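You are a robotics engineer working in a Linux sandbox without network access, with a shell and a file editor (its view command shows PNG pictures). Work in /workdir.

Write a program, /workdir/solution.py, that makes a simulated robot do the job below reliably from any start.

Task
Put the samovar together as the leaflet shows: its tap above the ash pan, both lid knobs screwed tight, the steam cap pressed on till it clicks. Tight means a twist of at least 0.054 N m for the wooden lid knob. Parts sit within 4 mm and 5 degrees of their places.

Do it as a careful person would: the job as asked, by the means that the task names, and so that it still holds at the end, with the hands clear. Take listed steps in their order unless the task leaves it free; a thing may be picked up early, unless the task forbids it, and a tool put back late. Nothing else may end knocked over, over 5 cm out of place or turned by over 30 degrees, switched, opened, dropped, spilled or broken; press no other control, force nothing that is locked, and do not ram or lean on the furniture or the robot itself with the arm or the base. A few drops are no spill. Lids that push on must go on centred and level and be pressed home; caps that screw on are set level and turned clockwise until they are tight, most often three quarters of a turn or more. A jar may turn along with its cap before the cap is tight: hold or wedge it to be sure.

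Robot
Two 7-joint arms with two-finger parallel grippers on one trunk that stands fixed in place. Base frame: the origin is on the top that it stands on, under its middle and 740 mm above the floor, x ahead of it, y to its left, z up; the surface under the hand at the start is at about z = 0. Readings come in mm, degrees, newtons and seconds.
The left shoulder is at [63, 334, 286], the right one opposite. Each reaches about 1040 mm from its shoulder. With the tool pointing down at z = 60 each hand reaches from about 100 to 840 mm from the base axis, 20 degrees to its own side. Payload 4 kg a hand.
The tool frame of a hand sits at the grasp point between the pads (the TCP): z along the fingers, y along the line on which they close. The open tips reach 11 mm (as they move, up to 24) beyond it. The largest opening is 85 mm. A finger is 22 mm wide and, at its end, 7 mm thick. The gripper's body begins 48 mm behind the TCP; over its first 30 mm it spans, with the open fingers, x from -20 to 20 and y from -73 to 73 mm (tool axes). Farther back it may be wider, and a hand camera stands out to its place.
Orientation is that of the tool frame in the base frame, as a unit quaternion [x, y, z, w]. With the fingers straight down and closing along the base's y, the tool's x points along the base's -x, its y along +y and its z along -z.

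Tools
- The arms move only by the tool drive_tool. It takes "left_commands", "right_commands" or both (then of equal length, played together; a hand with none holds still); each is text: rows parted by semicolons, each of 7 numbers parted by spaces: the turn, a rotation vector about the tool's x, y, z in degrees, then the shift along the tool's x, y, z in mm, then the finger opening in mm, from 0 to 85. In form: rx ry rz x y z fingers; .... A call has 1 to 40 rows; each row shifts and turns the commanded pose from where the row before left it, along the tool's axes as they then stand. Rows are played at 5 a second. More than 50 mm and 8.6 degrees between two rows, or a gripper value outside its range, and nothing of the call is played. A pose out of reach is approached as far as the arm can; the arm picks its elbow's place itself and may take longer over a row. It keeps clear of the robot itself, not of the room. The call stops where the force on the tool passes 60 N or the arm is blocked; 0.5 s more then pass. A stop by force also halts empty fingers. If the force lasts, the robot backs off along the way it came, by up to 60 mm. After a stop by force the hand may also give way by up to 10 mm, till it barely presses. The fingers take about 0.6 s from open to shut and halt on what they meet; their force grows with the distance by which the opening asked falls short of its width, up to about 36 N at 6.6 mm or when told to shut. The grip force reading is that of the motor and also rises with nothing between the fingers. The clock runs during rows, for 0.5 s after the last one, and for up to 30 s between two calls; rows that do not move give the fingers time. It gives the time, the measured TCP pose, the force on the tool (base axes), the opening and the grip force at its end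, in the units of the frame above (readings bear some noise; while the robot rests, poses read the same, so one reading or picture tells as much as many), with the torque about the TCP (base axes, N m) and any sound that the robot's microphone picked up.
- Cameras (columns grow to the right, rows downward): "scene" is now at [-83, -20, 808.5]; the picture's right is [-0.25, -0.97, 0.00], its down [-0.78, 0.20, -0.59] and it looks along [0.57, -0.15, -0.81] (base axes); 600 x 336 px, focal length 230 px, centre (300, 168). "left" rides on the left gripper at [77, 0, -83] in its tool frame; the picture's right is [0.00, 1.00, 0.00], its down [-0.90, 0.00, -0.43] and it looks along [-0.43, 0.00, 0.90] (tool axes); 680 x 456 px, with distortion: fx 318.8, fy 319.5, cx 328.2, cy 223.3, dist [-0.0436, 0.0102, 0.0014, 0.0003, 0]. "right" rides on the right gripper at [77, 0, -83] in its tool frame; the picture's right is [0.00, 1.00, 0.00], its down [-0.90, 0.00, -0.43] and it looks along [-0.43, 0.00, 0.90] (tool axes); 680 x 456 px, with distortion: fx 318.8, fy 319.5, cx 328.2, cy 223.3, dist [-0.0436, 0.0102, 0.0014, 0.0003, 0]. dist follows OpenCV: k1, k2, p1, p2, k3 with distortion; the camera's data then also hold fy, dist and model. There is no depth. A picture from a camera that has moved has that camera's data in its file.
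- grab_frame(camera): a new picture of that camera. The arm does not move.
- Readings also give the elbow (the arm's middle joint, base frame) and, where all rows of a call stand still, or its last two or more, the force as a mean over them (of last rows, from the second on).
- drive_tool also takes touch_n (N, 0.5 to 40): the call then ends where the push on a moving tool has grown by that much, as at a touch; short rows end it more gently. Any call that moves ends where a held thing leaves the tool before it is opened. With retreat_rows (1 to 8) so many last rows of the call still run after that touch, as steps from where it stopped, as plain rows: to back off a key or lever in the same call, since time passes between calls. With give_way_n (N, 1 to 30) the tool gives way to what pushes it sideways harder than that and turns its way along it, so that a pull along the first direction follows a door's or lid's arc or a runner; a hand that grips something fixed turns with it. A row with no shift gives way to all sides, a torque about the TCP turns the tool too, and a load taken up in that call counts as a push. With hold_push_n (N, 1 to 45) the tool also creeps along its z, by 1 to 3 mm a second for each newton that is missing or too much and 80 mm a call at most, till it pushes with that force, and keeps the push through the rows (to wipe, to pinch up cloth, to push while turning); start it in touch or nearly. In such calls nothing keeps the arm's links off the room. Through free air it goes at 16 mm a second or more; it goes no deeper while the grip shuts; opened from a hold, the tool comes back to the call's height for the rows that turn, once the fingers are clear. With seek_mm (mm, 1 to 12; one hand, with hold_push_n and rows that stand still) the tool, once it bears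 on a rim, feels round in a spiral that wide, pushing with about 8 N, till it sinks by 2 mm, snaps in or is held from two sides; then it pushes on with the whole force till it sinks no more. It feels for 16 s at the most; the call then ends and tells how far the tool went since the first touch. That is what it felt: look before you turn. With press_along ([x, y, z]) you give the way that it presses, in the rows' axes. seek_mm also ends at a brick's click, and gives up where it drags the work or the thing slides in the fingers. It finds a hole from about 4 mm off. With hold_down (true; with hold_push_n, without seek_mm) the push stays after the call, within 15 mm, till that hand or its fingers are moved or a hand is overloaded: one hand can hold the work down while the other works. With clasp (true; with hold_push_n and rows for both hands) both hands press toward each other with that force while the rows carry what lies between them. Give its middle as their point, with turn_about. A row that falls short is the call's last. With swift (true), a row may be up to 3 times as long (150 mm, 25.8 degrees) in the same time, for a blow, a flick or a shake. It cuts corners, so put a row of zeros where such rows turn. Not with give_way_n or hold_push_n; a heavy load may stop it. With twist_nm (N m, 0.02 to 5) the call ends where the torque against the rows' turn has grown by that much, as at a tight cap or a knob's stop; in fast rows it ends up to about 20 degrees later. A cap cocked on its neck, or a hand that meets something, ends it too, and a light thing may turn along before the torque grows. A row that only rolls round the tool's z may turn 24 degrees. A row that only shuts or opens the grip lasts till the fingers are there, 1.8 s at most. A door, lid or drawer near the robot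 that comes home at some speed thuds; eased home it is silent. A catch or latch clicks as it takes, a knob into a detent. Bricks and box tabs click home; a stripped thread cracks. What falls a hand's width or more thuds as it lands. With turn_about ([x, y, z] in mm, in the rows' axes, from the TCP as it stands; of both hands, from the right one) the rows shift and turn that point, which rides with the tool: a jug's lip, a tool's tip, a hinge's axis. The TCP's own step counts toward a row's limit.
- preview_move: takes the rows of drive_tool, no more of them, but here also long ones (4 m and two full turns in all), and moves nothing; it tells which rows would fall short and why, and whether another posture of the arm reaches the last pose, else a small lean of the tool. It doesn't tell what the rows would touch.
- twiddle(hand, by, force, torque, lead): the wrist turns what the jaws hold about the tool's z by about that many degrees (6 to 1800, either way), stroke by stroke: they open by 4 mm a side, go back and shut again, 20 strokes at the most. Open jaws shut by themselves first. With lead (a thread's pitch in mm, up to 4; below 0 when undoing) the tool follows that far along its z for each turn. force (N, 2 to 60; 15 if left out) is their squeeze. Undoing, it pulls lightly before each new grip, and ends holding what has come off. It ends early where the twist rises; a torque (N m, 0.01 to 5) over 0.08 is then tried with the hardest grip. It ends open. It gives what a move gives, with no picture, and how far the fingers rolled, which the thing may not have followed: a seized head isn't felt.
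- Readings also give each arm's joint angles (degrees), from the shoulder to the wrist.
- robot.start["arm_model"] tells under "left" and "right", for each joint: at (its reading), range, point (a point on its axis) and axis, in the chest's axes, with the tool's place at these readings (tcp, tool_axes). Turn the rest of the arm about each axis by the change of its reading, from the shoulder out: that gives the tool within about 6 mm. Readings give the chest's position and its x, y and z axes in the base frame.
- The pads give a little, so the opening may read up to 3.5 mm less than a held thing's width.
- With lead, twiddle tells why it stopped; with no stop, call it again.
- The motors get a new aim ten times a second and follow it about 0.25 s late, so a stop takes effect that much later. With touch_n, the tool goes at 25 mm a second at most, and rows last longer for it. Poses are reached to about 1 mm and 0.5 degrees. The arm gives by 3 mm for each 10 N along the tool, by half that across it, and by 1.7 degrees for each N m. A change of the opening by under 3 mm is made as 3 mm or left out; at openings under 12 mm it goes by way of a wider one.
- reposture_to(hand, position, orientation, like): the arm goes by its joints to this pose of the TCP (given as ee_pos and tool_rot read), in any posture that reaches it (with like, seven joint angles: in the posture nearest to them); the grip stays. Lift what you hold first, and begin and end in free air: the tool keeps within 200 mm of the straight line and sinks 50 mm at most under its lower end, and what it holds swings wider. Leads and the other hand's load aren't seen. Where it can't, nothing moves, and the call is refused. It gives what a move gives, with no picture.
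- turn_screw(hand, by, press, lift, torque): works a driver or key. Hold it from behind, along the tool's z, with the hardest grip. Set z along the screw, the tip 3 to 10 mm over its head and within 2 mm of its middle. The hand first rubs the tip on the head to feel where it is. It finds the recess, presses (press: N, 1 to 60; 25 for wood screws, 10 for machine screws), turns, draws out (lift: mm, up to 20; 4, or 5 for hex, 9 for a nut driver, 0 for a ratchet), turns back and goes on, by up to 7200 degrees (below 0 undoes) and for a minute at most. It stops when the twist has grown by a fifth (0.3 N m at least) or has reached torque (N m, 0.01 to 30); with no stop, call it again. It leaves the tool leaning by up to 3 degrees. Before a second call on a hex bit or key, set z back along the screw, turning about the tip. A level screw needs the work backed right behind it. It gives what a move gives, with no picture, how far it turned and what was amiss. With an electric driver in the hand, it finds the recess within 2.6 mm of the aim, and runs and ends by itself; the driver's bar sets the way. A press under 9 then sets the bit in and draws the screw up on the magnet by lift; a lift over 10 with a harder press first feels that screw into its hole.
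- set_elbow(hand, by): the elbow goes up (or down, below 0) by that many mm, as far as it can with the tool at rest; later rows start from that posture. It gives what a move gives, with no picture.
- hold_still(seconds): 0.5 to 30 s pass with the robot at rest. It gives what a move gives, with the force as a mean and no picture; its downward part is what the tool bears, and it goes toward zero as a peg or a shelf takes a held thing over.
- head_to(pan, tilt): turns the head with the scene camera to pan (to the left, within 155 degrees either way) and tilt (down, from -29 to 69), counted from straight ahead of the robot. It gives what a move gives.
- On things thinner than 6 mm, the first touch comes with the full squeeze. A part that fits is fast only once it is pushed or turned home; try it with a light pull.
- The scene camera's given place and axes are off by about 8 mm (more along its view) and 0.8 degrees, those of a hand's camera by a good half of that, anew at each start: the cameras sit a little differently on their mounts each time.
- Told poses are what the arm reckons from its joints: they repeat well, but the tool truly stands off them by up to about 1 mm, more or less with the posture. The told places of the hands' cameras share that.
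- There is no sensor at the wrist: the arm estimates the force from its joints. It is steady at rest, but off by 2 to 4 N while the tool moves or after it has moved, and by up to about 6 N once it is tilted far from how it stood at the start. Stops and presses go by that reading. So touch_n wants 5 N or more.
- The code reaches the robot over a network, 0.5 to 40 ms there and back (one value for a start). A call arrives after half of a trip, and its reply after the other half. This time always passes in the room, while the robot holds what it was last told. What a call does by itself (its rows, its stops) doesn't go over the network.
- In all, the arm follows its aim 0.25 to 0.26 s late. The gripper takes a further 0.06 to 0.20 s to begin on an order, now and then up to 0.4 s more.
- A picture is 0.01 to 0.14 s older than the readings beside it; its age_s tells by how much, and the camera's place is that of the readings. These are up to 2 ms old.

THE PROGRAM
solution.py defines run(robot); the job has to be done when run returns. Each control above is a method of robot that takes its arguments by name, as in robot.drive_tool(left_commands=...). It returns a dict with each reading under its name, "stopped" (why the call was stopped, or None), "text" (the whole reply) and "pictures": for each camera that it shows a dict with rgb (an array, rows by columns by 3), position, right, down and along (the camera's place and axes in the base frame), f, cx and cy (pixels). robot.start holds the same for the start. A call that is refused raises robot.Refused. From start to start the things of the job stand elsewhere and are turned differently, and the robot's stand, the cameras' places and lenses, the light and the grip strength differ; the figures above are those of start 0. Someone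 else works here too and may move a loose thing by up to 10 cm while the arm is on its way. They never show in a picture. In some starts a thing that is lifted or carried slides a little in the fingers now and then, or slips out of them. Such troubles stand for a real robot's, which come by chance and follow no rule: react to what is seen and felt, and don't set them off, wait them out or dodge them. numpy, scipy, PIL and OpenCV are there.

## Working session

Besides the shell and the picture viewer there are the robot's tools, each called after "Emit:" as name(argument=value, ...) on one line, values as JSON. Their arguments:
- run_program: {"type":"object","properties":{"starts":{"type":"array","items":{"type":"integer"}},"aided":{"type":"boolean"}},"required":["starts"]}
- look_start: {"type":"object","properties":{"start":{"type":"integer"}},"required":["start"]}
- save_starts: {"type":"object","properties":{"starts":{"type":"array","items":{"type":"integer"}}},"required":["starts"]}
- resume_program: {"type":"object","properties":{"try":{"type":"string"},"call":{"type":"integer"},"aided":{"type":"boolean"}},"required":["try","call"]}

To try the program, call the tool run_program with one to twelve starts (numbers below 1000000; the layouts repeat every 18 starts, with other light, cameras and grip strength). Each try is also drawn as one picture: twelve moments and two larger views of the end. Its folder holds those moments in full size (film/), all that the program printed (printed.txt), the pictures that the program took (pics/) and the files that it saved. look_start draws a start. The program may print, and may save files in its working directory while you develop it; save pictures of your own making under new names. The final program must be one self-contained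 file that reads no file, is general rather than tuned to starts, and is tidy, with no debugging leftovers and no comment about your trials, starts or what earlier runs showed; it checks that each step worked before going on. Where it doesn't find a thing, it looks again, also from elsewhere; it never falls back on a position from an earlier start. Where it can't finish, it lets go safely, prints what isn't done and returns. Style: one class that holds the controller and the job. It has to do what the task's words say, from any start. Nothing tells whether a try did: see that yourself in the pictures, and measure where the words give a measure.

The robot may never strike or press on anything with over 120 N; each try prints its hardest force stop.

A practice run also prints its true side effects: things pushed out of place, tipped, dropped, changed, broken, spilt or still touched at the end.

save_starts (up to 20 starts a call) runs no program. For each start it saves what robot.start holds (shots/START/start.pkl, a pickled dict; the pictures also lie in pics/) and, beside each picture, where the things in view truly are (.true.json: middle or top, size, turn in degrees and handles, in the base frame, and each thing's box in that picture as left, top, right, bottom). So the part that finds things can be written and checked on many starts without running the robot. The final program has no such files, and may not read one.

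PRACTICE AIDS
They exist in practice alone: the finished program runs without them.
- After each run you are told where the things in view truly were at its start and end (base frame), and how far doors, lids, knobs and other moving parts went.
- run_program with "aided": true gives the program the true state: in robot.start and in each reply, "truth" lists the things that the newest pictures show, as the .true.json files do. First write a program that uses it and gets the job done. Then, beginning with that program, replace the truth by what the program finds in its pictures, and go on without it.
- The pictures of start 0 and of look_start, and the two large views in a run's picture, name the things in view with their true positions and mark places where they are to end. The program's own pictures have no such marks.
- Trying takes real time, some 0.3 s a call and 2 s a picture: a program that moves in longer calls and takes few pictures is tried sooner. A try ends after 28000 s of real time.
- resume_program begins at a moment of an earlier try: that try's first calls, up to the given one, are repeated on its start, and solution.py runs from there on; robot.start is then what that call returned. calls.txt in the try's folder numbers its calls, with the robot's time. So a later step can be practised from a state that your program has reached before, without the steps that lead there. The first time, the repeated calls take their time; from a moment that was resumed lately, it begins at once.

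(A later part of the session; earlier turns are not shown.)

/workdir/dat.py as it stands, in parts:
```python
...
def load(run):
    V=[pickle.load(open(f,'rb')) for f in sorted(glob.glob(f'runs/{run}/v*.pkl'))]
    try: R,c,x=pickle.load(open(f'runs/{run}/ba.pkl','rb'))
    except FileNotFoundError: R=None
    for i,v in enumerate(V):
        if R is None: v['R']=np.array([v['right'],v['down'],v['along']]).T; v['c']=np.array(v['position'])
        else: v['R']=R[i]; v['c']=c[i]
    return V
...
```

Emit:
run_program(starts=[320,340,341,342,343,344,345,346,347,348,349,350], aided=true)

```text
start 320: the program ran to its end; ended at 432 s after 273 calls; force stops 0; side effects: none; picture: runs/049_start320/film.png
truly, at the start (base frame, mm): samovar foot middle [496.0, -201.0, 42.0], turned 83.0 degrees; fire grate middle [619.0, -459.0, 22.0], turned 89.0 degrees; samovar boiler middle [459.0, -430.0, 71.0], turned 89.0 degrees; flue pipe middle [397.0, -566.0, 83.0], turned 89.0 degrees; boiler lid middle [435.0, 15.0, 19.0], turned 90.0 degrees; teapot crown middle [565.0, -10.0, 29.0], turned 90.0 degrees; porcelain teapot middle [510.0, 170.0, 41.0], turned 180.0 degrees; tea strainer middle [635.0, 150.0, 29.0], turned 90.0 degrees; teapot lid middle [389.0, 170.0, 23.0], turned 90.0 degrees; ash pan middle [621.0, -354.0, 21.0], turned 89.0 degrees; tap plug middle [494.0, -571.0, 35.0], turned 89.0 degrees; wooden lid knob middle [640.0, -35.0, 21.0], turned 90.0 degrees; wooden lid knob middle [640.0, 20.0, 21.0], turned 90.0 degrees; steam cap middle [640.0, 75.0, 17.0], turned 90.0 degrees; boiler board middle [511.0, -457.0, 11.0], turned 89.0 degrees; samovar leaflet middle [219.0, 62.0, 133.0], turned 94.0 degrees
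truly, at the end (base frame, mm): samovar foot middle [496.0, -201.0, 42.0], turned 83.0 degrees; fire grate middle [495.0, -201.0, 76.0], turned 119.0 degrees; samovar boiler middle [523.0, -203.0, 135.0], turned 85.0 degrees; flue pipe middle [496.0, -200.0, 167.0], turned 141.0 degrees; boiler lid middle [443.0, -89.0, 25.0], turned 82.0 degrees; teapot crown middle [565.0, -10.0, 29.0], turned 90.0 degrees; porcelain teapot middle [510.0, 170.0, 41.0], turned 180.0 degrees; tea strainer middle [635.0, 150.0, 29.0], turned 90.0 degrees; teapot lid middle [389.0, 170.0, 23.0], turned 90.0 degrees; ash pan middle [514.0, -204.0, 33.0], turned 83.0 degrees; wooden lid knob middle [640.0, -35.0, 21.0], turned 90.0 degrees; wooden lid knob middle [640.0, 20.0, 21.0], turned 90.0 degrees; steam cap middle [640.0, 75.0, 17.0], turned 90.0 degrees; teal t-shirt middle [184.0, -661.0, 31.0], its own corners (two of the hem, then the upper outer ends) [[150.0, -633.0, 2.0], [208.0, -644.0, 1.0], [270.0, -629.0, 1.0], [136.0, -698.0, 1.0]], the middle of its top edge [241.0, -676.0, 22.0], 20% lying open; boiler board middle [511.0, -457.0, 11.0], turned 89.0 degrees
Setback with the flue pipe: it slipped out of the fingers.
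Setback with the lid: it slipped out of the fingers.
Stopped: the lid is where no hand can take it.
Not done: the lid is not on, the steam cap is not on, the left knob is not on, the right knob is not on, the crown is not on, the teapot is not on, the strainer is not on, the teapot lid is not on.
69 GAP 0

start 340: the program ran to its end; ended at 1195 s after 621 calls; force stops 0; side effects: none; picture: runs/049_start340/film.png
truly, at the start (base frame, mm): samovar foot middle [514.0, -176.0, 42.0], turned 109.0 degrees; fire grate middle [618.0, -460.0, 22.0], turned 92.0 degrees; samovar boiler middle [457.0, -439.0, 71.0], turned 92.0 degrees; flue pipe middle [402.0, -578.0, 83.0], turned 92.0 degrees; boiler lid middle [433.0, 20.0, 19.0], turned 89.0 degrees; teapot crown middle [563.0, -8.0, 29.0], turned 89.0 degrees; porcelain teapot middle [512.0, 173.0, 41.0], turned 179.0 degrees; tea strainer middle [636.0, 150.0, 29.0], turned 89.0 degrees; teapot lid middle [391.0, 176.0, 23.0], turned 89.0 degrees; ash pan middle [614.0, -355.0, 21.0], turned 92.0 degrees; tap plug middle [499.0, -578.0, 35.0], turned 92.0 degrees; wooden lid knob middle [637.0, -35.0, 21.0], turned 89.0 degrees; wooden lid knob middle [638.0, 20.0, 21.0], turned 89.0 degrees; steam cap middle [640.0, 75.0, 17.0], turned 89.0 degrees; boiler board middle [511.0, -463.0, 11.0], turned 92.0 degrees; teapot board middle [515.0, 93.0, 4.0], turned 89.0 degrees
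truly, at the end (base frame, mm): samovar foot middle [514.0, -176.0, 42.0], turned 109.0 degrees; fire grate middle [514.0, -175.0, 76.0], turned 109.0 degrees; samovar boiler middle [539.0, -167.0, 135.0], turned 107.0 degrees; boiler lid middle [513.0, -175.0, 201.0], turned 107.0 degrees; teapot crown middle [513.0, -175.0, 249.0], turned 78.0 degrees; porcelain teapot middle [513.0, -175.0, 295.0], turned 109.0 degrees; tea strainer middle [513.0, -175.0, 317.0], turned 78.0 degrees; teapot lid middle [514.0, -175.0, 346.0], turned 48.0 degrees; ash pan middle [532.0, -170.0, 33.0], turned 109.0 degrees; tap plug middle [604.0, -147.0, 128.0], turned 109.0 degrees; wooden lid knob middle [527.0, -220.0, 216.0], turned 38.0 degrees; wooden lid knob middle [499.0, -130.0, 216.0], turned 41.0 degrees; steam cap middle [471.0, -188.0, 212.0], turned 38.0 degrees; teal t-shirt middle [184.0, -661.0, 31.0], its own corners (two of the hem, then the upper outer ends) [[150.0, -633.0, 2.0], [208.0, -644.0, 1.0], [270.0, -629.0, 1.0], [136.0, -698.0, 1.0]], the middle of its top edge [241.0, -676.0, 22.0], 20% lying open; boiler board middle [510.0, -463.0, 11.0], turned 92.0 degrees
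Setback with the tap plug: it stands a little differently than was thought.
The samovar is assembled.
71 GAP 5
328 MOVED twiddle boiler lid [ 2.  1.  0. -3.  0.]
377 MOVED twiddle boiler lid [0. 0. 0. 4. 0.]
379 MOVED twiddle boiler lid [ 0.  1.  0. -3.  0.]
405 MOVED twiddle boiler lid [-3. -1.  0. -5.  0.]
432  pushed True
461 MOVED drive_tool boiler lid [1. 0. 0. 6. 0.]

start 341: the program ran to its end; ended at 1570 s after 810 calls; force stops 0; side effects: none; picture: runs/049_start341/film.png
truly, at the start (base frame, mm): samovar foot middle [499.0, -180.0, 42.0], turned 57.0 degrees; fire grate middle [623.0, -450.0, 22.0], turned 90.0 degrees; samovar boiler middle [462.0, -425.0, 71.0], turned 90.0 degrees; flue pipe middle [403.0, -562.0, 83.0], turned 90.0 degrees; boiler lid middle [427.0, 24.0, 19.0], turned 88.0 degrees; teapot crown middle [556.0, -6.0, 29.0], turned 88.0 degrees; porcelain teapot middle [508.0, 176.0, 41.0], turned 178.0 degrees; tea strainer middle [632.0, 152.0, 29.0], turned 88.0 degrees; teapot lid middle [387.0, 181.0, 23.0], turned 88.0 degrees; ash pan middle [622.0, -345.0, 21.0], turned 90.0 degrees; tap plug middle [500.0, -565.0, 35.0], turned 90.0 degrees; wooden lid knob middle [630.0, -33.0, 21.0], turned 88.0 degrees; wooden lid knob middle [632.0, 22.0, 21.0], turned 88.0 degrees; steam cap middle [635.0, 76.0, 17.0], turned 88.0 degrees; boiler board middle [515.0, -450.0, 11.0], turned 90.0 degrees; teapot board middle [510.0, 96.0, 4.0], turned 88.0 degrees
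truly, at the end (base frame, mm): samovar foot middle [499.0, -180.0, 42.0], turned 57.0 degrees; samovar boiler middle [520.0, -196.0, 135.0], turned 54.0 degrees; flue pipe middle [498.0, -180.0, 180.0], turned 148.0 degrees; boiler lid middle [498.0, -182.0, 201.0], turned 55.0 degrees; teapot crown middle [556.0, -6.0, 29.0], turned 88.0 degrees; porcelain teapot middle [508.0, 176.0, 41.0], turned 178.0 degrees; tea strainer middle [632.0, 152.0, 29.0], turned 88.0 degrees; teapot lid middle [387.0, 181.0, 23.0], turned 88.0 degrees; wooden lid knob middle [471.0, -220.0, 216.0], turned 168.0 degrees; wooden lid knob middle [525.0, -143.0, 216.0], turned 79.0 degrees; teal t-shirt middle [184.0, -661.0, 31.0], its own corners (two of the hem, then the upper outer ends) [[150.0, -633.0, 2.0], [208.0, -644.0, 1.0], [270.0, -629.0, 1.0], [136.0, -698.0, 1.0]], the middle of its top edge [241.0, -676.0, 22.0], 20% lying open; boiler board middle [515.0, -450.0, 11.0], turned 90.0 degrees
Setback with the crown: the samovar has been moved.
Stopped: the foot cannot be found.
Not done: the boiler is not on, the tap plug is not on, the flue pipe is not on, the lid is not on, the crown is not on, the teapot is not on, the strainer is not on, the teapot lid is not on.
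70 GAP 0
211 MOVED drive_tool samovar boiler [ 1. -1.  0. -3.  0.]
320 MOVED twiddle boiler lid [-1.  1.  0.  3.  0.]
400 MOVED twiddle samovar boiler [-2.  1.  0. -3.  0.]
400 MOVED twiddle boiler lid [-1.  2.  0. -4.  0.]

start 342: the program ran to its end; ended at 1160 s after 586 calls; force stops 0; side effects: none; picture: runs/049_start342/film.png
truly, at the start (base frame, mm): samovar foot middle [506.0, -165.0, 42.0], turned 58.0 degrees; fire grate middle [609.0, -456.0, 22.0], turned 89.0 degrees; samovar boiler middle [449.0, -428.0, 71.0], turned 89.0 degrees; flue pipe middle [388.0, -564.0, 83.0], turned 89.0 degrees; boiler lid middle [445.0, 39.0, 19.0], turned 90.0 degrees; teapot crown middle [575.0, 13.0, 29.0], turned 90.0 degrees; porcelain teapot middle [521.0, 193.0, 41.0], turned 180.0 degrees; tea strainer middle [646.0, 172.0, 29.0], turned 90.0 degrees; teapot lid middle [400.0, 194.0, 23.0], turned 90.0 degrees; ash pan middle [610.0, -351.0, 21.0], turned 89.0 degrees; tap plug middle [485.0, -569.0, 35.0], turned 89.0 degrees; wooden lid knob middle [650.0, -13.0, 21.0], turned 90.0 degrees; wooden lid knob middle [650.0, 42.0, 21.0], turned 90.0 degrees; steam cap middle [651.0, 97.0, 17.0], turned 90.0 degrees; boiler board middle [501.0, -454.0, 11.0], turned 89.0 degrees; samovar leaflet middle [206.0, 71.0, 133.0], turned 93.0 degrees
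truly, at the end (base frame, mm): samovar foot middle [506.0, -165.0, 42.0], turned 58.0 degrees; fire grate middle [505.0, -165.0, 76.0], turned 130.0 degrees; samovar boiler middle [529.0, -180.0, 135.0], turned 56.0 degrees; flue pipe middle [506.0, -165.0, 167.0], turned 149.0 degrees; boiler lid middle [505.0, -165.0, 201.0], turned 57.0 degrees; teapot crown middle [506.0, -165.0, 249.0], turned 88.0 degrees; porcelain teapot middle [506.0, -165.0, 295.0], turned 58.0 degrees; tea strainer middle [506.0, -166.0, 317.0], turned 88.0 degrees; teapot lid middle [505.0, -165.0, 346.0], turned 58.0 degrees; ash pan middle [522.0, -175.0, 33.0], turned 58.0 degrees; tap plug middle [585.0, -218.0, 128.0], turned 58.0 degrees; wooden lid knob middle [480.0, -204.0, 216.0], turned 29.0 degrees; wooden lid knob middle [531.0, -125.0, 216.0], turned 87.0 degrees; steam cap middle [468.0, -141.0, 212.0], turned 123.0 degrees; teal t-shirt middle [184.0, -661.0, 31.0], its own corners (two of the hem, then the upper outer ends) [[150.0, -633.0, 2.0], [208.0, -644.0, 1.0], [270.0, -629.0, 1.0], [136.0, -698.0, 1.0]], the middle of its top edge [241.0, -676.0, 22.0], 20% lying open; boiler board middle [501.0, -454.0, 11.0], turned 89.0 degrees
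The samovar is assembled.
70 GAP 7
323 MOVED twiddle samovar boiler [ 1. -2.  0. -3.  0.]
323 MOVED twiddle boiler lid [ 2.  1.  0. -4.  0.]
425  pushed True
442 MOVED drive_tool samovar boiler [1. 2. 0. 3. 0.]
442 MOVED drive_tool boiler lid [0. 0. 0. 3. 0.]
455 MOVED drive_tool boiler lid [ 0. -1.  0.  5.  0.]

start 343: the program ran to its end; ended at 1076 s after 553 calls; force stops 0; side effects: none; picture: runs/049_start343/film.png
truly, at the start (base frame, mm): samovar foot middle [503.0, -195.0, 42.0], turned 73.0 degrees; fire grate middle [608.0, -451.0, 22.0], turned 91.0 degrees; samovar boiler middle [447.0, -428.0, 71.0], turned 91.0 degrees; flue pipe middle [389.0, -566.0, 83.0], turned 91.0 degrees; boiler lid middle [439.0, 22.0, 19.0], turned 89.0 degrees; teapot crown middle [568.0, -4.0, 29.0], turned 89.0 degrees; porcelain teapot middle [515.0, 176.0, 41.0], turned 179.0 degrees; tea strainer middle [640.0, 155.0, 29.0], turned 89.0 degrees; teapot lid middle [394.0, 177.0, 23.0], turned 89.0 degrees; ash pan middle [605.0, -346.0, 21.0], turned 91.0 degrees; tap plug middle [486.0, -568.0, 35.0], turned 91.0 degrees; wooden lid knob middle [643.0, -30.0, 21.0], turned 89.0 degrees; wooden lid knob middle [644.0, 25.0, 21.0], turned 89.0 degrees; steam cap middle [644.0, 80.0, 17.0], turned 89.0 degrees; teapot board middle [519.0, 96.0, 4.0], turned 89.0 degrees; boiler board middle [500.0, -453.0, 11.0], turned 91.0 degrees
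truly, at the end (base frame, mm): samovar foot middle [503.0, -195.0, 42.0], turned 73.0 degrees; fire grate middle [503.0, -195.0, 76.0], turned 109.0 degrees; samovar boiler middle [528.0, -202.0, 135.0], turned 75.0 degrees; boiler lid middle [503.0, -195.0, 201.0], turned 74.0 degrees; teapot crown middle [502.0, -195.0, 249.0], turned 67.0 degrees; porcelain teapot middle [503.0, -195.0, 295.0], turned 72.0 degrees; tea strainer middle [502.0, -195.0, 317.0], turned 42.0 degrees; teapot lid middle [502.0, -196.0, 346.0], turned 42.0 degrees; ash pan middle [521.0, -201.0, 33.0], turned 73.0 degrees; tap plug middle [593.0, -219.0, 128.0], turned 72.0 degrees; wooden lid knob middle [490.0, -240.0, 216.0], turned 9.0 degrees; wooden lid knob middle [516.0, -150.0, 216.0], turned 162.0 degrees; steam cap middle [461.0, -183.0, 212.0], turned 73.0 degrees; teal t-shirt middle [184.0, -661.0, 31.0], its own corners (two of the hem, then the upper outer ends) [[150.0, -633.0, 2.0], [208.0, -644.0, 1.0], [270.0, -629.0, 1.0], [136.0, -698.0, 1.0]], the middle of its top edge [241.0, -676.0, 22.0], 20% lying open; boiler board middle [500.0, -453.0, 11.0], turned 91.0 degrees
The samovar is assembled.
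70 GAP 0
320 MOVED twiddle boiler lid [-1.  2.  0.  4.  0.]

start 344: the program ran to its end; ended at 1127 s after 572 calls; force stops 0; side effects: none; picture: runs/049_start344/film.png
truly, at the start (base frame, mm): samovar foot middle [474.0, -212.0, 42.0], turned 100.0 degrees; fire grate middle [614.0, -462.0, 22.0], turned 90.0 degrees; samovar boiler middle [453.0, -437.0, 71.0], turned 90.0 degrees; flue pipe middle [394.0, -575.0, 83.0], turned 90.0 degrees; boiler lid middle [443.0, 16.0, 19.0], turned 90.0 degrees; teapot crown middle [573.0, -9.0, 29.0], turned 90.0 degrees; porcelain teapot middle [519.0, 171.0, 41.0], turned 180.0 degrees; tea strainer middle [643.0, 151.0, 29.0], turned 90.0 degrees; teapot lid middle [397.0, 171.0, 23.0], turned 90.0 degrees; ash pan middle [613.0, -357.0, 21.0], turned 90.0 degrees; tap plug middle [491.0, -577.0, 35.0], turned 90.0 degrees; wooden lid knob middle [648.0, -34.0, 21.0], turned 90.0 degrees; wooden lid knob middle [648.0, 21.0, 21.0], turned 90.0 degrees; steam cap middle [648.0, 76.0, 17.0], turned 90.0 degrees; boiler board middle [506.0, -462.0, 11.0], turned 90.0 degrees; teapot board middle [523.0, 91.0, 4.0], turned 90.0 degrees
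truly, at the end (base frame, mm): samovar foot middle [474.0, -212.0, 42.0], turned 100.0 degrees; fire grate middle [474.0, -212.0, 76.0], turned 136.0 degrees; samovar boiler middle [500.0, -207.0, 135.0], turned 99.0 degrees; flue pipe middle [473.0, -211.0, 167.0], turned 127.0 degrees; boiler lid middle [474.0, -211.0, 201.0], turned 98.0 degrees; teapot crown middle [473.0, -212.0, 249.0], turned 69.0 degrees; porcelain teapot middle [474.0, -212.0, 295.0], turned 99.0 degrees; tea strainer middle [473.0, -212.0, 317.0], turned 69.0 degrees; teapot lid middle [473.0, -211.0, 346.0], turned 39.0 degrees; ash pan middle [493.0, -209.0, 33.0], turned 100.0 degrees; wooden lid knob middle [480.0, -258.0, 216.0], turned 33.0 degrees; wooden lid knob middle [467.0, -165.0, 216.0], turned 32.0 degrees; steam cap middle [430.0, -218.0, 212.0], turned 30.0 degrees; teal t-shirt middle [184.0, -661.0, 31.0], its own corners (two of the hem, then the upper outer ends) [[150.0, -633.0, 2.0], [208.0, -644.0, 1.0], [270.0, -629.0, 1.0], [136.0, -698.0, 1.0]], the middle of its top edge [241.0, -676.0, 22.0], 20% lying open; boiler board middle [506.0, -462.0, 11.0], turned 90.0 degrees
The samovar is assembled.
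70 GAP 10
428  pushed True
444 MOVED drive_tool samovar boiler [0. 2. 0. 3. 0.]
444 MOVED drive_tool boiler lid [0. 1. 0. 3. 0.]

start 345: the program ran to its end; ended at 1456 s after 681 calls; force stops 0; side effects: none; picture: runs/049_start345/film.png
truly, at the start (base frame, mm): samovar foot middle [511.0, -157.0, 42.0], turned 94.0 degrees; fire grate middle [616.0, -458.0, 22.0], turned 88.0 degrees; samovar boiler middle [456.0, -427.0, 71.0], turned 88.0 degrees; flue pipe middle [392.0, -562.0, 83.0], turned 88.0 degrees; boiler lid middle [435.0, 15.0, 19.0], turned 90.0 degrees; teapot crown middle [565.0, -10.0, 29.0], turned 90.0 degrees; porcelain teapot middle [510.0, 170.0, 41.0], turned 180.0 degrees; tea strainer middle [635.0, 150.0, 29.0], turned 90.0 degrees; teapot lid middle [389.0, 170.0, 23.0], turned 90.0 degrees; ash pan middle [619.0, -353.0, 21.0], turned 88.0 degrees; tap plug middle [489.0, -568.0, 35.0], turned 88.0 degrees; wooden lid knob middle [640.0, -35.0, 21.0], turned 90.0 degrees; wooden lid knob middle [640.0, 20.0, 21.0], turned 90.0 degrees; steam cap middle [640.0, 75.0, 17.0], turned 90.0 degrees; teapot board middle [515.0, 90.0, 4.0], turned 90.0 degrees; boiler board middle [508.0, -454.0, 11.0], turned 88.0 degrees
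truly, at the end (base frame, mm): samovar foot middle [511.0, -156.0, 42.0], turned 94.0 degrees; samovar boiler middle [537.0, -153.0, 135.0], turned 96.0 degrees; flue pipe middle [510.0, -156.0, 167.0], turned 119.0 degrees; boiler lid middle [511.0, -156.0, 201.0], turned 96.0 degrees; teapot crown middle [510.0, -156.0, 249.0], turned 64.0 degrees; porcelain teapot middle [511.0, -156.0, 295.0], turned 94.0 degrees; tea strainer middle [511.0, -155.0, 317.0], turned 64.0 degrees; teapot lid middle [511.0, -155.0, 346.0], turned 64.0 degrees; tap plug middle [604.0, -146.0, 128.0], turned 93.0 degrees; wooden lid knob middle [516.0, -202.0, 216.0], turned 27.0 degrees; wooden lid knob middle [506.0, -109.0, 216.0], turned 117.0 degrees; teal t-shirt middle [184.0, -661.0, 31.0], its own corners (two of the hem, then the upper outer ends) [[150.0, -633.0, 2.0], [208.0, -644.0, 1.0], [270.0, -629.0, 1.0], [136.0, -698.0, 1.0]], the middle of its top edge [241.0, -676.0, 22.0], 20% lying open; boiler board middle [508.0, -454.0, 11.0], turned 88.0 degrees
Setback with the teapot: it is not where it was.
The samovar is assembled.
146 GAP 7
412 MOVED twiddle boiler lid [-2.  0.  0.  4.  0.]
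490 MOVED twiddle boiler lid [-1. -1.  0. -3.  0.]
519  pushed True

start 346: the program ran to its end; ended at 1139 s after 621 calls; force stops 0; side effects: none; picture: runs/049_start346/film.png
truly, at the start (base frame, mm): samovar foot middle [502.0, -197.0, 42.0], turned 104.0 degrees; fire grate middle [615.0, -466.0, 22.0], turned 87.0 degrees; samovar boiler middle [456.0, -433.0, 71.0], turned 87.0 degrees; flue pipe middle [390.0, -567.0, 83.0], turned 87.0 degrees; boiler lid middle [449.0, 22.0, 19.0], turned 91.0 degrees; teapot crown middle [580.0, -1.0, 29.0], turned 91.0 degrees; porcelain teapot middle [522.0, 178.0, 41.0], turned -179.0 degrees; tea strainer middle [648.0, 160.0, 29.0], turned 91.0 degrees; teapot lid middle [401.0, 176.0, 23.0], turned 91.0 degrees; ash pan middle [620.0, -361.0, 21.0], turned 87.0 degrees; tap plug middle [487.0, -575.0, 35.0], turned 87.0 degrees; wooden lid knob middle [655.0, -25.0, 21.0], turned 91.0 degrees; wooden lid knob middle [654.0, 30.0, 21.0], turned 91.0 degrees; steam cap middle [654.0, 85.0, 17.0], turned 91.0 degrees; boiler board middle [508.0, -460.0, 11.0], turned 87.0 degrees; samovar leaflet middle [236.0, 68.0, 133.0], turned 91.0 degrees
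truly, at the end (base frame, mm): samovar foot middle [502.0, -197.0, 42.0], turned 104.0 degrees; fire grate middle [501.0, -198.0, 76.0], turned 104.0 degrees; samovar boiler middle [527.0, -190.0, 135.0], turned 104.0 degrees; flue pipe middle [501.0, -196.0, 167.0], turned 131.0 degrees; boiler lid middle [501.0, -196.0, 201.0], turned 103.0 degrees; teapot crown middle [501.0, -196.0, 249.0], turned 74.0 degrees; porcelain teapot middle [501.0, -197.0, 295.0], turned 104.0 degrees; tea strainer middle [500.0, -197.0, 317.0], turned 79.0 degrees; teapot lid middle [501.0, -196.0, 346.0], turned 44.0 degrees; ash pan middle [520.0, -193.0, 33.0], turned 104.0 degrees; wooden lid knob middle [512.0, -242.0, 216.0], turned 42.0 degrees; wooden lid knob middle [490.0, -151.0, 216.0], turned 35.0 degrees; steam cap middle [458.0, -206.0, 212.0], turned 34.0 degrees; teal t-shirt middle [184.0, -661.0, 31.0], its own corners (two of the hem, then the upper outer ends) [[150.0, -633.0, 2.0], [208.0, -644.0, 1.0], [270.0, -629.0, 1.0], [136.0, -698.0, 1.0]], the middle of its top edge [241.0, -676.0, 22.0], 20% lying open; boiler board middle [508.0, -460.0, 11.0], turned 87.0 degrees
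The samovar is assembled.
70 GAP 5
448 MOVED twiddle boiler lid [-1.  0.  0. -3.  0.]
475  pushed True

start 347: the program ran to its end; ended at 1193 s after 612 calls; force stops 0; side effects: none; picture: runs/049_start347/film.png
truly, at the start (base frame, mm): samovar foot middle [378.0, 84.0, 42.0], turned 56.0 degrees; fire grate middle [268.0, -197.0, 22.0], turned 46.0 degrees; samovar boiler middle [171.0, -66.0, 71.0], turned 46.0 degrees; flue pipe middle [33.0, -122.0, 83.0], turned 46.0 degrees; boiler lid middle [469.0, 257.0, 19.0], turned 52.0 degrees; teapot crown middle [556.0, 157.0, 29.0], turned 52.0 degrees; porcelain teapot middle [624.0, 333.0, 41.0], turned 142.0 degrees; tea strainer middle [710.0, 239.0, 29.0], turned 52.0 degrees; teapot lid middle [529.0, 407.0, 23.0], turned 52.0 degrees; ash pan middle [341.0, -121.0, 21.0], turned 46.0 degrees; tap plug middle [100.0, -192.0, 35.0], turned 46.0 degrees; wooden lid knob middle [599.0, 91.0, 21.0], turned 52.0 degrees; wooden lid knob middle [634.0, 134.0, 21.0], turned 52.0 degrees; steam cap middle [668.0, 177.0, 17.0], turned 52.0 degrees; samovar leaflet middle [374.0, 519.0, 133.0], turned 43.0 degrees; teapot board middle [579.0, 267.0, 4.0], turned 52.0 degrees
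truly, at the end (base frame, mm): samovar foot middle [378.0, 84.0, 42.0], turned 56.0 degrees; samovar boiler middle [400.0, 69.0, 135.0], turned 54.0 degrees; flue pipe middle [378.0, 86.0, 167.0], turned 98.0 degrees; boiler lid middle [377.0, 86.0, 201.0], turned 55.0 degrees; teapot crown middle [377.0, 86.0, 249.0], turned 17.0 degrees; porcelain teapot middle [378.0, 85.0, 295.0], turned 56.0 degrees; tea strainer middle [378.0, 85.0, 317.0], turned 15.0 degrees; teapot lid middle [378.0, 85.0, 346.0], turned 18.0 degrees; ash pan middle [394.0, 74.0, 33.0], turned 56.0 degrees; tap plug middle [454.0, 30.0, 128.0], turned 54.0 degrees; wooden lid knob middle [350.0, 48.0, 216.0], turned 18.0 degrees; wooden lid knob middle [405.0, 124.0, 216.0], turned -10.0 degrees; steam cap middle [342.0, 111.0, 212.0], turned -13.0 degrees; samovar leaflet middle [374.0, 519.0, 133.0], turned 43.0 degrees
Setback with the strainer: it is not where it was.
The samovar is assembled.
80 GAP 7
414 MOVED twiddle boiler lid [-2.  1.  0. -4.  0.]
439  pushed True
469 MOVED drive_tool boiler lid [-1.  0.  0.  7.  0.]

start 348: the program ran to its end; ended at 1293 s after 675 calls; force stops 0; side effects: none; picture: runs/049_start348/film.png
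truly, at the start (base frame, mm): samovar foot middle [474.0, -153.0, 42.0], turned 97.0 degrees; fire grate middle [610.0, -449.0, 22.0], turned 91.0 degrees; samovar boiler middle [449.0, -426.0, 71.0], turned 91.0 degrees; flue pipe middle [392.0, -564.0, 83.0], turned 91.0 degrees; boiler lid middle [443.0, 36.0, 19.0], turned 88.0 degrees; teapot crown middle [572.0, 6.0, 29.0], turned 88.0 degrees; porcelain teapot middle [524.0, 188.0, 41.0], turned 178.0 degrees; tea strainer middle [648.0, 163.0, 29.0], turned 88.0 degrees; teapot lid middle [403.0, 193.0, 23.0], turned 88.0 degrees; ash pan middle [608.0, -344.0, 21.0], turned 91.0 degrees; tap plug middle [489.0, -566.0, 35.0], turned 91.0 degrees; wooden lid knob middle [646.0, -22.0, 21.0], turned 88.0 degrees; wooden lid knob middle [648.0, 33.0, 21.0], turned 88.0 degrees; steam cap middle [650.0, 88.0, 17.0], turned 88.0 degrees; teapot board middle [526.0, 108.0, 4.0], turned 88.0 degrees; boiler board middle [502.0, -451.0, 11.0], turned 91.0 degrees
truly, at the end (base frame, mm): samovar foot middle [474.0, -153.0, 42.0], turned 96.0 degrees; fire grate middle [474.0, -153.0, 76.0], turned 132.0 degrees; samovar boiler middle [501.0, -150.0, 135.0], turned 93.0 degrees; flue pipe middle [474.0, -152.0, 167.0], turned 160.0 degrees; boiler lid middle [474.0, -153.0, 201.0], turned 94.0 degrees; teapot crown middle [473.0, -152.0, 249.0], turned 63.0 degrees; porcelain teapot middle [474.0, -152.0, 295.0], turned 96.0 degrees; tea strainer middle [474.0, -152.0, 317.0], turned 93.0 degrees; teapot lid middle [475.0, -151.0, 346.0], turned 63.0 degrees; ash pan middle [493.0, -151.0, 33.0], turned 96.0 degrees; tap plug middle [569.0, -146.0, 128.0], turned 94.0 degrees; wooden lid knob middle [477.0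, -200.0, 216.0], turned 24.0 degrees; wooden lid knob middle [470.0, -106.0, 216.0], turned 120.0 degrees; steam cap middle [430.0, -156.0, 212.0], turned 24.0 degrees; teal t-shirt middle [184.0, -661.0, 31.0], its own corners (two of the hem, then the upper outer ends) [[150.0, -633.0, 2.0], [208.0, -644.0, 1.0], [270.0, -629.0, 1.0], [136.0, -698.0, 1.0]], the middle of its top edge [241.0, -676.0, 22.0], 20% lying open; boiler board middle [502.0, -451.0, 11.0], turned 91.0 degrees
Setback with the right knob: it is not where it was.
The samovar is assembled.
70 GAP 10
319 MOVED twiddle boiler lid [ 1.  1.  0. -3.  0.]
421 MOVED twiddle boiler lid [ 2. -1.  0.  3.  0.]
423 MOVED twiddle boiler lid [-3.  0.  0. -5.  0.]
449  pushed True
479 MOVED drive_tool boiler lid [0. 0. 0. 4. 0.]

start 349: the program ran to its end; ended at 1041 s after 533 calls; force stops 0; side effects: none; picture: runs/049_start349/film.png
truly, at the start (base frame, mm): samovar foot middle [472.0, -209.0, 42.0], turned 88.0 degrees; fire grate middle [626.0, -457.0, 22.0], turned 88.0 degrees; samovar boiler middle [466.0, -427.0, 71.0], turned 88.0 degrees; flue pipe middle [402.0, -562.0, 83.0], turned 88.0 degrees; boiler lid middle [435.0, 15.0, 19.0], turned 90.0 degrees; teapot crown middle [565.0, -10.0, 29.0], turned 90.0 degrees; porcelain teapot middle [510.0, 170.0, 41.0], turned 180.0 degrees; tea strainer middle [635.0, 150.0, 29.0], turned 90.0 degrees; teapot lid middle [389.0, 170.0, 23.0], turned 90.0 degrees; ash pan middle [628.0, -352.0, 21.0], turned 88.0 degrees; tap plug middle [499.0, -568.0, 35.0], turned 88.0 degrees; wooden lid knob middle [640.0, -35.0, 21.0], turned 90.0 degrees; wooden lid knob middle [640.0, 20.0, 21.0], turned 90.0 degrees; steam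 cap middle [640.0, 75.0, 17.0], turned 90.0 degrees; boiler board middle [518.0, -453.0, 11.0], turned 88.0 degrees; samovar leaflet middle [232.0, 59.0, 133.0], turned 91.0 degrees
truly, at the end (base frame, mm): samovar foot middle [472.0, -209.0, 42.0], turned 88.0 degrees; fire grate middle [472.0, -209.0, 76.0], turned 123.0 degrees; samovar boiler middle [498.0, -210.0, 135.0], turned 86.0 degrees; flue pipe middle [471.0, -209.0, 167.0], turned 145.0 degrees; boiler lid middle [472.0, -208.0, 201.0], turned 85.0 degrees; teapot crown middle [471.0, -208.0, 249.0], turned 58.0 degrees; porcelain teapot middle [472.0, -208.0, 295.0], turned 88.0 degrees; tea strainer middle [471.0, -208.0, 317.0], turned 57.0 degrees; teapot lid middle [472.0, -208.0, 346.0], turned 58.0 degrees; ash pan middle [491.0, -209.0, 33.0], turned 88.0 degrees; wooden lid knob middle [468.0, -255.0, 216.0], turned 18.0 degrees; wooden lid knob middle [476.0, -162.0, 216.0], turned 110.0 degrees; steam cap middle [428.0, -205.0, 212.0], turned 64.0 degrees; teal t-shirt middle [184.0, -661.0, 31.0], its own corners (two of the hem, then the upper outer ends) [[150.0, -633.0, 2.0], [208.0, -644.0, 1.0], [270.0, -629.0, 1.0], [136.0, -698.0, 1.0]], the middle of its top edge [241.0, -676.0, 22.0], 20% lying open; boiler board middle [518.0, -453.0, 11.0], turned 88.0 degrees
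The samovar is assembled.
70 GAP 0
322 MOVED twiddle boiler lid [0. 0. 0. 4. 0.]
324 MOVED twiddle boiler lid [ 1.  1.  0. -4.  0.]
402 MOVED twiddle samovar boiler [-2. -2.  0. -3.  0.]

start 350: the program ran to its end; ended at 1361 s after 726 calls; force stops 0; side effects: none; picture: runs/049_start350/film.png
truly, at the start (base frame, mm): samovar foot middle [502.0, -192.0, 42.0], turned 99.0 degrees; fire grate middle [618.0, -449.0, 22.0], turned 95.0 degrees; samovar boiler middle [456.0, -438.0, 71.0], turned 95.0 degrees; flue pipe middle [408.0, -579.0, 83.0], turned 95.0 degrees; boiler lid middle [435.0, 15.0, 19.0], turned 90.0 degrees; teapot crown middle [565.0, -10.0, 29.0], turned 90.0 degrees; porcelain teapot middle [510.0, 170.0, 41.0], turned 180.0 degrees; tea strainer middle [635.0, 150.0, 29.0], turned 90.0 degrees; teapot lid middle [389.0, 170.0, 23.0], turned 90.0 degrees; ash pan middle [608.0, -345.0, 21.0], turned 95.0 degrees; tap plug middle [505.0, -574.0, 35.0], turned 95.0 degrees; wooden lid knob middle [640.0, -35.0, 21.0], turned 90.0 degrees; wooden lid knob middle [640.0, 20.0, 21.0], turned 90.0 degrees; steam cap middle [640.0, 75.0, 17.0], turned 90.0 degrees; boiler board middle [511.0, -458.0, 11.0], turned 95.0 degrees; samovar leaflet middle [227.0, 79.0, 133.0], turned 86.0 degrees
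truly, at the end (base frame, mm): samovar foot middle [502.0, -192.0, 42.0], turned 99.0 degrees; fire grate middle [502.0, -191.0, 76.0], turned 135.0 degrees; samovar boiler middle [527.0, -188.0, 135.0], turned 99.0 degrees; flue pipe middle [500.0, -192.0, 167.0], turned 132.0 degrees; boiler lid middle [501.0, -192.0, 201.0], turned 100.0 degrees; teapot crown middle [500.0, -192.0, 249.0], turned 69.0 degrees; porcelain teapot middle [500.0, -191.0, 295.0], turned 99.0 degrees; tea strainer middle [499.0, -190.0, 317.0], turned 69.0 degrees; teapot lid middle [499.0, -190.0, 346.0], turned 68.0 degrees; ash pan middle [520.0, -189.0, 33.0], turned 99.0 degrees; tap plug middle [594.0, -179.0, 128.0], turned 98.0 degrees; wooden lid knob middle [509.0, -239.0, 216.0], turned 27.0 degrees; wooden lid knob middle [493.0, -146.0, 216.0], turned 36.0 degrees; steam cap middle [457.0, -200.0, 212.0], turned 28.0 degrees; teal t-shirt middle [184.0, -661.0, 31.0], its own corners (two of the hem, then the upper outer ends) [[150.0, -633.0, 2.0], [208.0, -644.0, 1.0], [270.0, -629.0, 1.0], [136.0, -698.0, 1.0]], the middle of its top edge [241.0, -676.0, 22.0], 20% lying open; boiler board middle [511.0, -458.0, 11.0], turned 95.0 degrees
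Setback with the tap plug: it slipped out of the fingers.
Setback with the tap plug: it slipped out of the fingers.
The samovar is assembled.
70 GAP 20
601  pushed True
```

```bash
cd /workdir && echo "--- 341" && grep -n "flue\|SETB\|search\|crown" runs/049_start341/lines.txt | cut -c1-175 | head -40; echo "--- 320"; sed -n '/PLAN lid/,$p' runs/049_start320/lines.txt | cut -c1-175
```

```text
--- 341
1:44 search 16 t72 missing [] []
2:44 search 16 t72 missing [] []
61:164 PLAN flue pipe t256 right gc 0.0 turn 120 spin 120 cost 8.8
62:167 reach_for flue pipe 0.58/208 [ 0.7  0.9 -0.1] y1.3 t0.0 err [-0.3 -0.  -0.1]  t0
64:173  load flue pipe 0.58/0.55/194 w41.2 [-0.2  0.1  0.4] [-0.1 -0.1 -0. ]  err [-0.  -0.2 -0.3]  t0  lag [-0.2 -0.2 -0.2]
65:178  load flue pipe 0.66/0.55/192 w41.2 [-0.2  0.3  0.6] [-0.2  0.1  0. ]  err [0.5 0.1 0. ]  t0  lag [ 0.1 -1.3  0.3]
66:180  load flue pipe 0.68/0.55/198 w41.2 [-0.   0.1 -0.2] [-0.2  0.   0. ]  err [ 0.9 -0.1 -0.5]  t0  lag [-0.3 -0.7 -0.2]
69:183  load flue pipe 0.62/0.55/195 w41.2 [0.  0.1 0.2] [-0.2 -0.  -0. ]  err [ 0.7  0.2 -0.8]  t0  lag [-0.1 -0.6 -0.2]
70:186  load flue pipe 0.64/0.55/193 w41.2 [0.1 0.1 0.7] [-0.2 -0.5 -0. ]  err [ 0.3 -0.5 -0.5]  t0 stop lag [-1.  -0.5 -0. ]
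71:186  in flue pipe pecks 1 [ 0.8 -0.1 -0.5] F [0.1, 0.2, 0.7]
72:190 confirm flue pipe 0.77/204 [-0.9 -0.5 -0.6] y0.4 t0.4 err [-1.4 -0.9 -0.6]  t0
156:444 PLAN crown t936 right gc 0.0 turn 210 spin 150 cost 8.7
157:448 reach_for crown 0.60/333 [ 0.5  0.3 -0.1] y0.1 t0.0 err [ 0.6  0.1 -0.1]  t0
159:454  load crown 0.57/0.60/341 w76.3 [0.1 0.  0.4] [-0.  -0.7 -0. ]  err [0.7 0.4 0.1]  t0  lag [ 0.4 -0.  -0.5]
160:458  load crown 0.52/0.60/338 w76.3 [-0.1  0.1  0.6] [-0.1 -0.9 -0. ]  err [ 0.4 -0.1 -0. ]  t0  lag [ 0.  -0.1 -0.2]
161:460  load crown 0.53/0.60/341 w76.3 [-0.2  0.   0.3] [-0.2 -0.2 -0. ]  err [ 0.2  0.2 -0.4]  t0  lag [0.2 0.1 0.2]
162:460 bring flue pipe 0.25/181 [ 1.5 -4.5  0. ] y-0.8 t0.0 err [ -0.1  -6.2 -10. ]  t5
163:460 SETBACK crown the samovar has been moved
164:466  load crown 0.55/0.60/338 w76.3 [ 0.  -0.   0.1] [ 0.1 -0.8 -0. ]  err [0.5 0.1 0.1]  t0  lag [-0.2 -0.1 -0.2]
165:472  down crown tilt 0 err [ 0.3 -0.1 -0.1]  t0
166:483 search 4 t989 missing ['lid'] []
167:492 search 8 t1003 missing ['lid'] []
168:501 search 12 t1017 missing ['lid'] []
169:510 search 16 t1032 missing ['lid'] []
170:519 search 16 t1049 missing ['lid'] []
171:528 search 16 t1065 missing ['lid'] []
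172:541 search 16 t1090 missing ['lid'] []
173:550 search 16 t1105 missing ['lid'] []
174:562 search 16 t1126 missing ['lid'] []
175:575 search 16 t1149 missing ['lid'] []
176:584 search 16 t1164 missing ['lid'] []
177:596 search 4 t1185 missing ['boiler'] []
178:605 search 8 t1199 missing ['boiler'] []
179:614 search 12 t1214 missing ['boiler'] []
180:623 search 16 t1229 missing ['boiler'] []
181:632 search 16 t1247 missing ['boiler'] []
182:641 search 16 t1266 missing ['boiler'] []
183:653 search 16 t1290 missing ['boiler'] []
184:662 search 16 t1307 missing ['boiler'] []
185:674 search 16 t1330 missing ['boiler'] []
--- 320
236 PLAN lid t361 right gc 0.0 turn 0 spin 0 cost 10.9
241 reach_for lid 0.70/422 [-0.1 -0.3 -0.1] y-0.2 t0.0 err [ 0.2 -0.8 -0.1] -0.2 t0
245  grip w50.0 F 43.2 0.69 [0.5 0.3 0.4] err [ 0.1 -0.7  0.1] -0.4 t0
247  load lid 0.65/0.69/413 w50.0 [-0.   0.  -0.2] [0.1 0.1 0.1]  err [0.7 0.1 0.4] -0.4 t0  lag [ 0.   0.2 -0.4]
248 EVENT reposture_to ['heard: thud'] stopped (right hand): the held thing left the tool; the commanded pose []
249 SETBACK lid it slipped out of the fingers
259 search 4 t394 missing [] [('lid', [443.0, -91.0, 8.0])]
269 examine lid was 0 now 13 0.72/570 tilt 8 floor 5.4  cerr [ 0.6 -0.4 -1.8] t7/8
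273 end t432 wall {'drive_tool': 238, 'reposture_to': 98, 'grab_frame': 97} cpu 62 MB 357
```

View /workdir/runs/049_start320/film.png

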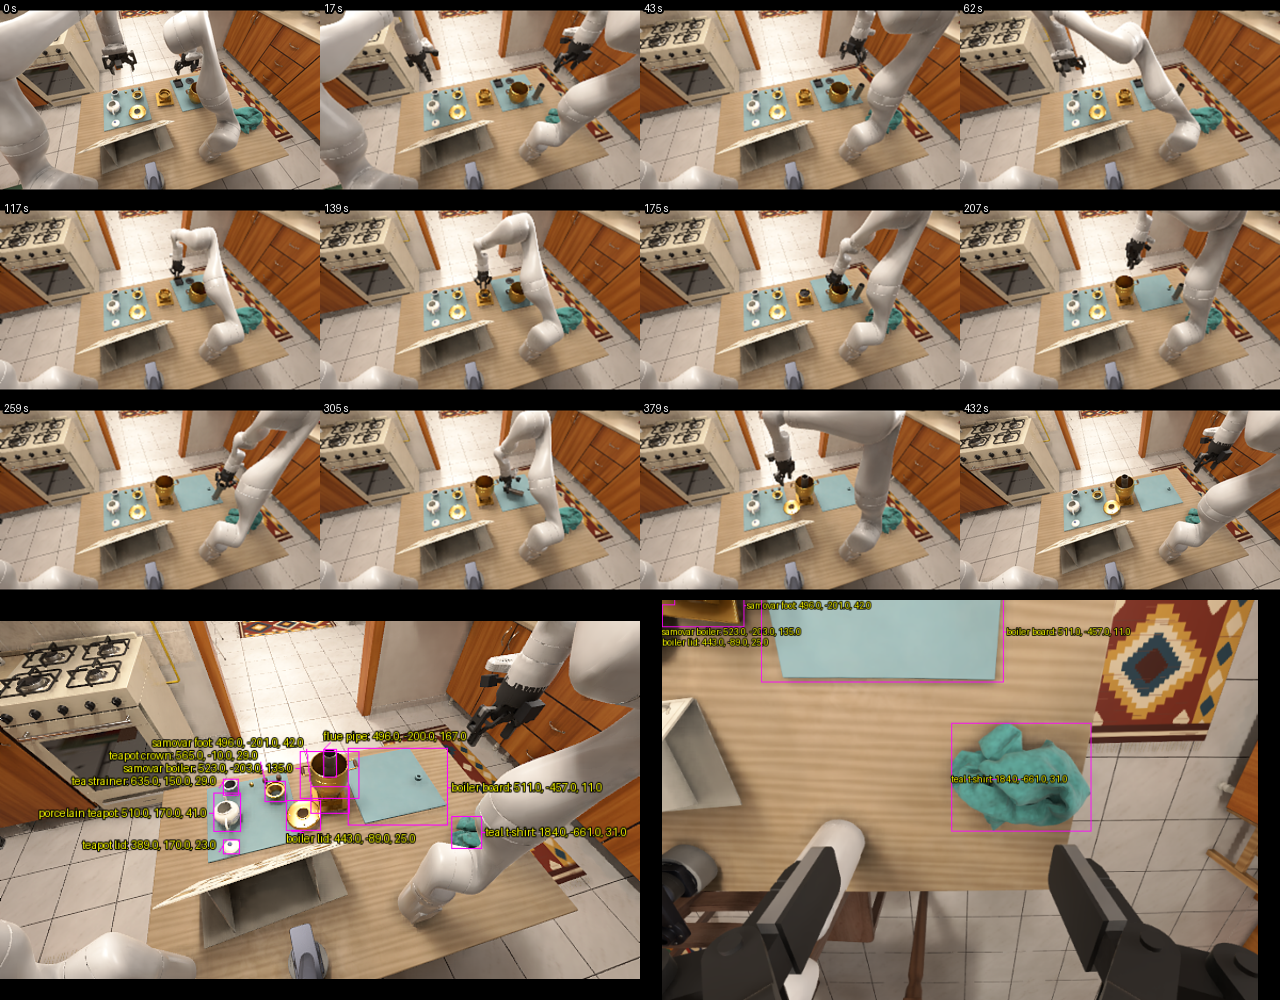

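```bash
cd /workdir && python - <<'EOF'
import pickle
S=pickle.load(open('runs/049_start341/shots.pkl','rb')); last=None
for s in S:
    for t in s['truth']:
        if t['name']=='flue pipe':
            k=(t['centre'][2],t['tilt'])
            if k!=last: print(s['n'],t['centre'],t['yaw'],t['tilt'],s['held']); last=k
EOF
sed -n '73,155p' runs/049_start341/lines.txt | grep -v "load\|lag\|review\|reach_for\|grip" | cut -c1-150; ls runs/049_start320/*.pkl; sed -n '/^Rest/,/^def floor_under/p' src/c_wsearch.py src/b_models.py | head -70
```

```text
7 [403.0, -562.0, 83.0] 90.0 0 None
173 [403.0, -562.0, 108.0] 90.0 0 flue pipe
178 [493.0, -262.0, 295.0] 145.0 0 flue pipe
183 [497.0, -181.0, 186.0] 145.0 0 flue pipe
186 [498.0, -181.0, 167.0] 145.0 0 flue pipe
212 [499.0, -178.0, 180.0] 151.0 5 lid
190 PLAN lid t289 right gc 0.0 turn 0 spin 0 cost 10.5
207 bring boiler 0.57/610 [-0.1 -0.  -0.1] y-0.3 t0.0 err [-0.4 -1.5  0.2] 0.5 t0
211 MOVED drive_tool samovar boiler [ 1. -1.  0. -3.  0.]
212  in lid pecks 1 [1.7 0.8 1.4] F [0.6, -0.3, -2.4]
216 confirm lid 0.55/326 [ 2.1 -0.  -1.1] y0.9 t0.2 err [-0.5 -1.4 -0.8] 0.2 t0
216 PLAN steam cap t326 right gc 0.0 turn 240 spin 90 cost 15.5
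233 bring lid 0.56/670 [-0.1  0.1 -0.4] y0.0 t0.0 err [-0.6 -1.3 -0.1] 0.3 t0
238 EVENT drive_tool ['heard: snap'] stopped in row 8 (right hand): the force on the tool changed by as muc []
239  in steam cap pecks 1 [ 0.  -0.  -1.8] F [0.0, -0.9, 1.7]
248 confirm steam cap 0.46/21 [-0.2  0.1  0.1] y-0.1 t0.1 err [-0.2 -1.1 -0.1]  t0
248 PLAN left knob t366 right gc 0.0 turn 150 spin 180 cost 11.0
265 bring lid 0.50/640 [-0.1  0.4 -0.4] y-0.0 t0.0 err [-0.7 -0.9 -0.1] 0.2 t0
271  in left knob pecks 1 [ 0.4 -0.  -0.8] F [0.7, -0.4, 0.4]
320 MOVED twiddle boiler lid [-1.  1.  0.  3.  0.]
320 EVENT twiddle [] the twist at the wrist rose to the torque asked for ['rolled: 42.0']
322 EVENT twiddle [] the twist at the wrist rose to the torque asked for ['rolled: 2.0']
323  screwed 25 strokes
326 confirm left knob 0.70/33 [-1.7 -1.4 -0.3] y0.5 t0.2 err [-1.1 -1.3 -0.5]  t0
326 PLAN right knob t621 right gc 0.0 turn 240 spin 180 cost 10.5
343 bring lid 0.50/384 [ 0.2 -1.5 -0.1] y-1.7 t0.0 err [-0.5 -0.5  0.2] -0.5 t0
349  in right knob pecks 1 [-0.1  0.3 -1. ] F [-2.0, -2.2, 11.8]
398 EVENT twiddle [] the twist at the wrist rose to the torque asked for ['rolled: 42.0']
400 MOVED twiddle samovar boiler [-2.  1.  0. -3.  0.]
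400 MOVED twiddle boiler lid [-1.  2.  0. -4.  0.]
400 EVENT twiddle [] the twist at the wrist rose to the torque asked for ['rolled: 2.0']
401  screwed 25 strokes
404 confirm right knob 0.81/33 [ 0.7 -1.  -0. ] y-0.0 t0.2 err [-0.8 -1.2 -0.2]  t0
413 GAUGE 0.51/62 gap -0.0 true y -19.4
413 REVIEW t889 boiler -2.5/-3 tap plug -17.1/-19 lid -2.6/-4
413 TURN tap plug -17.1
413 PLAN tap plug t889 right gc 0.0 turn 0 spin 0 cost 11.0
425  turned True
425 TURN lid -2.6
425 PLAN lid t911 right gc 0.0 turn 0 spin 0 cost 11.9
436  turned True
444 GAUGE 0.61/101 gap 2.2 true y -19.4
444 REVIEW t936 boiler -2.7/-3 tap plug -1.4/-4 lid -0.3/-2
runs/049_start320/shots.pkl
runs/049_start320/state044.pkl
runs/049_start320/state074.pkl
runs/049_start320/state097.pkl
runs/049_start320/state136.pkl
runs/049_start320/state162.pkl
runs/049_start320/state236.pkl
Rest = namedtuple('Rest', 'spin tilt')
STANDS = Rest(0, 0)
FALLEN = {'ash pan': [(-90, 90), (-3, 90), (183, 90), (-90, 177)], 'grate': [(0, 144)],
          'boiler': [(24, 66), (156, 66), (-33, 69), (-147, 69), (-51, 82), (-129, 82), (54, 112), (126, 112)],
          'tap plug': [(0, 78), (90, 100)], 'flue pipe': [(0, 92)], 'steam cap': [(0, 90), (0, 141)],
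          'knob': [(0, 90), (0, 57), (0, 124)], 'crown': [(0, 66), (0, 180)], 'strainer': [(0, 78), (0, 180)],
          'teapot': [(spin, 68) for spin in (57, -57, 90, -90, 129, -129)], 'teapot lid': [(0, 135)],
          'lid': [(0, 13), (0, 28)]}
# Tilts from which a part, when let go, tips on to its base or its side by itself.
TIPPING = {'grate': (40, 60), 'teapot lid': (40, 60), 'crown': (85,)}


def finger_reach(opening):
    """How far the finger tips stand beyond the TCP."""
    return 24 - 57.2 + np.sqrt(57.2 ** 2 - (opening / 2 - 6) ** 2)


def finger_tips(opening):
    """The outer corners of the fingers' ends, in the tool frame."""
    return list(product((-11, 11), (-opening / 2 - 7, opening / 2 + 7), [finger_reach(opening)]))


def hand_shapes(opening):
    """The gripper with its camera, in the tool frame."""
    side_on = frame(turn=np.ones(3) * 120 / np.sqrt(3))
    tip, pad = finger_reach(opening), opening / 2
    knuckle = (62 + 0.07 * opening, -68 - 0.28 * opening)

    def link(a, b, half_width):
        a, b = np.array(a), np.array(b)
        along = 7 * unit(b - a)
        across = along[::-1] * [-1, 1]
        corners = [a - along - across, b + along - across, b + along + across, a - along + across]
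        return prism(corners, -half_width, half_width, side_on)

    shapes = [prism([(-43, -80), (43, -80), (22, -48), (-22, -48)], -20, 20, side_on),
              lathe([(0, -160), (43, -160), (43, -90), (25, -80), (0, -80)]),
              block((-56, -35), (-22, 22), (-128, -80)), block((40, 84), (-15, 15), (-128, -104)),
              prism([(-45, -30), (45, -30), (45, -3), (-45, -3)], -18, 18,
                    frame((77, 0, -83), (0, -25.5, 0)) @ side_on)]
    for side in (-1, 1):
        shapes += [block((-11, 11), (side * pad, side * (pad + 7)), (tip - 38, tip)),
                   block((-8.5, 8.5), (side * (pad + 7), side * (pad + 13.5)), (tip - 45, tip - 6)),
                   link((side * (pad + 9), tip - 46), (side * (pad + 26), tip - 52), 13.5),
                   link((side * 13, -84), (side * (pad + 9), tip - 47), 19),
                   link((side * (pad + 26), tip - 52), (side * knuckle[0], knuckle[1]), 13.5)]
    return shapes


@lru_cache(maxsize=None)
def body_of(kind):
    return solid(SHAPES[kind]())


@lru_cache(maxsize=None)
def marks_of(kind):
    """What tells a round part's yaw: all of it but its turned main shape; None if it has no such marks."""
    return solid(SHAPES[kind]()[1:]) if kind in ('grate', 'boiler', 'lid', 'teapot') else None


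@lru_cache(maxsize=None)
def resting(kind, rest):
    """The pose in which a part stands, or lies tipped towards +x, on z = 0 at the origin."""
    if rest == STANDS:
        return np.eye(4)
    pose = turned_by(frame(turn=(0, rest.tilt, 0)), rest.spin)
    points = carry(pose, body_of(kind).rows[:, :3])
    low, high = points.min(0), points.max(0)
    return moved(pose, -np.r_[(low + high)[:2] / 2, low[2]])
```

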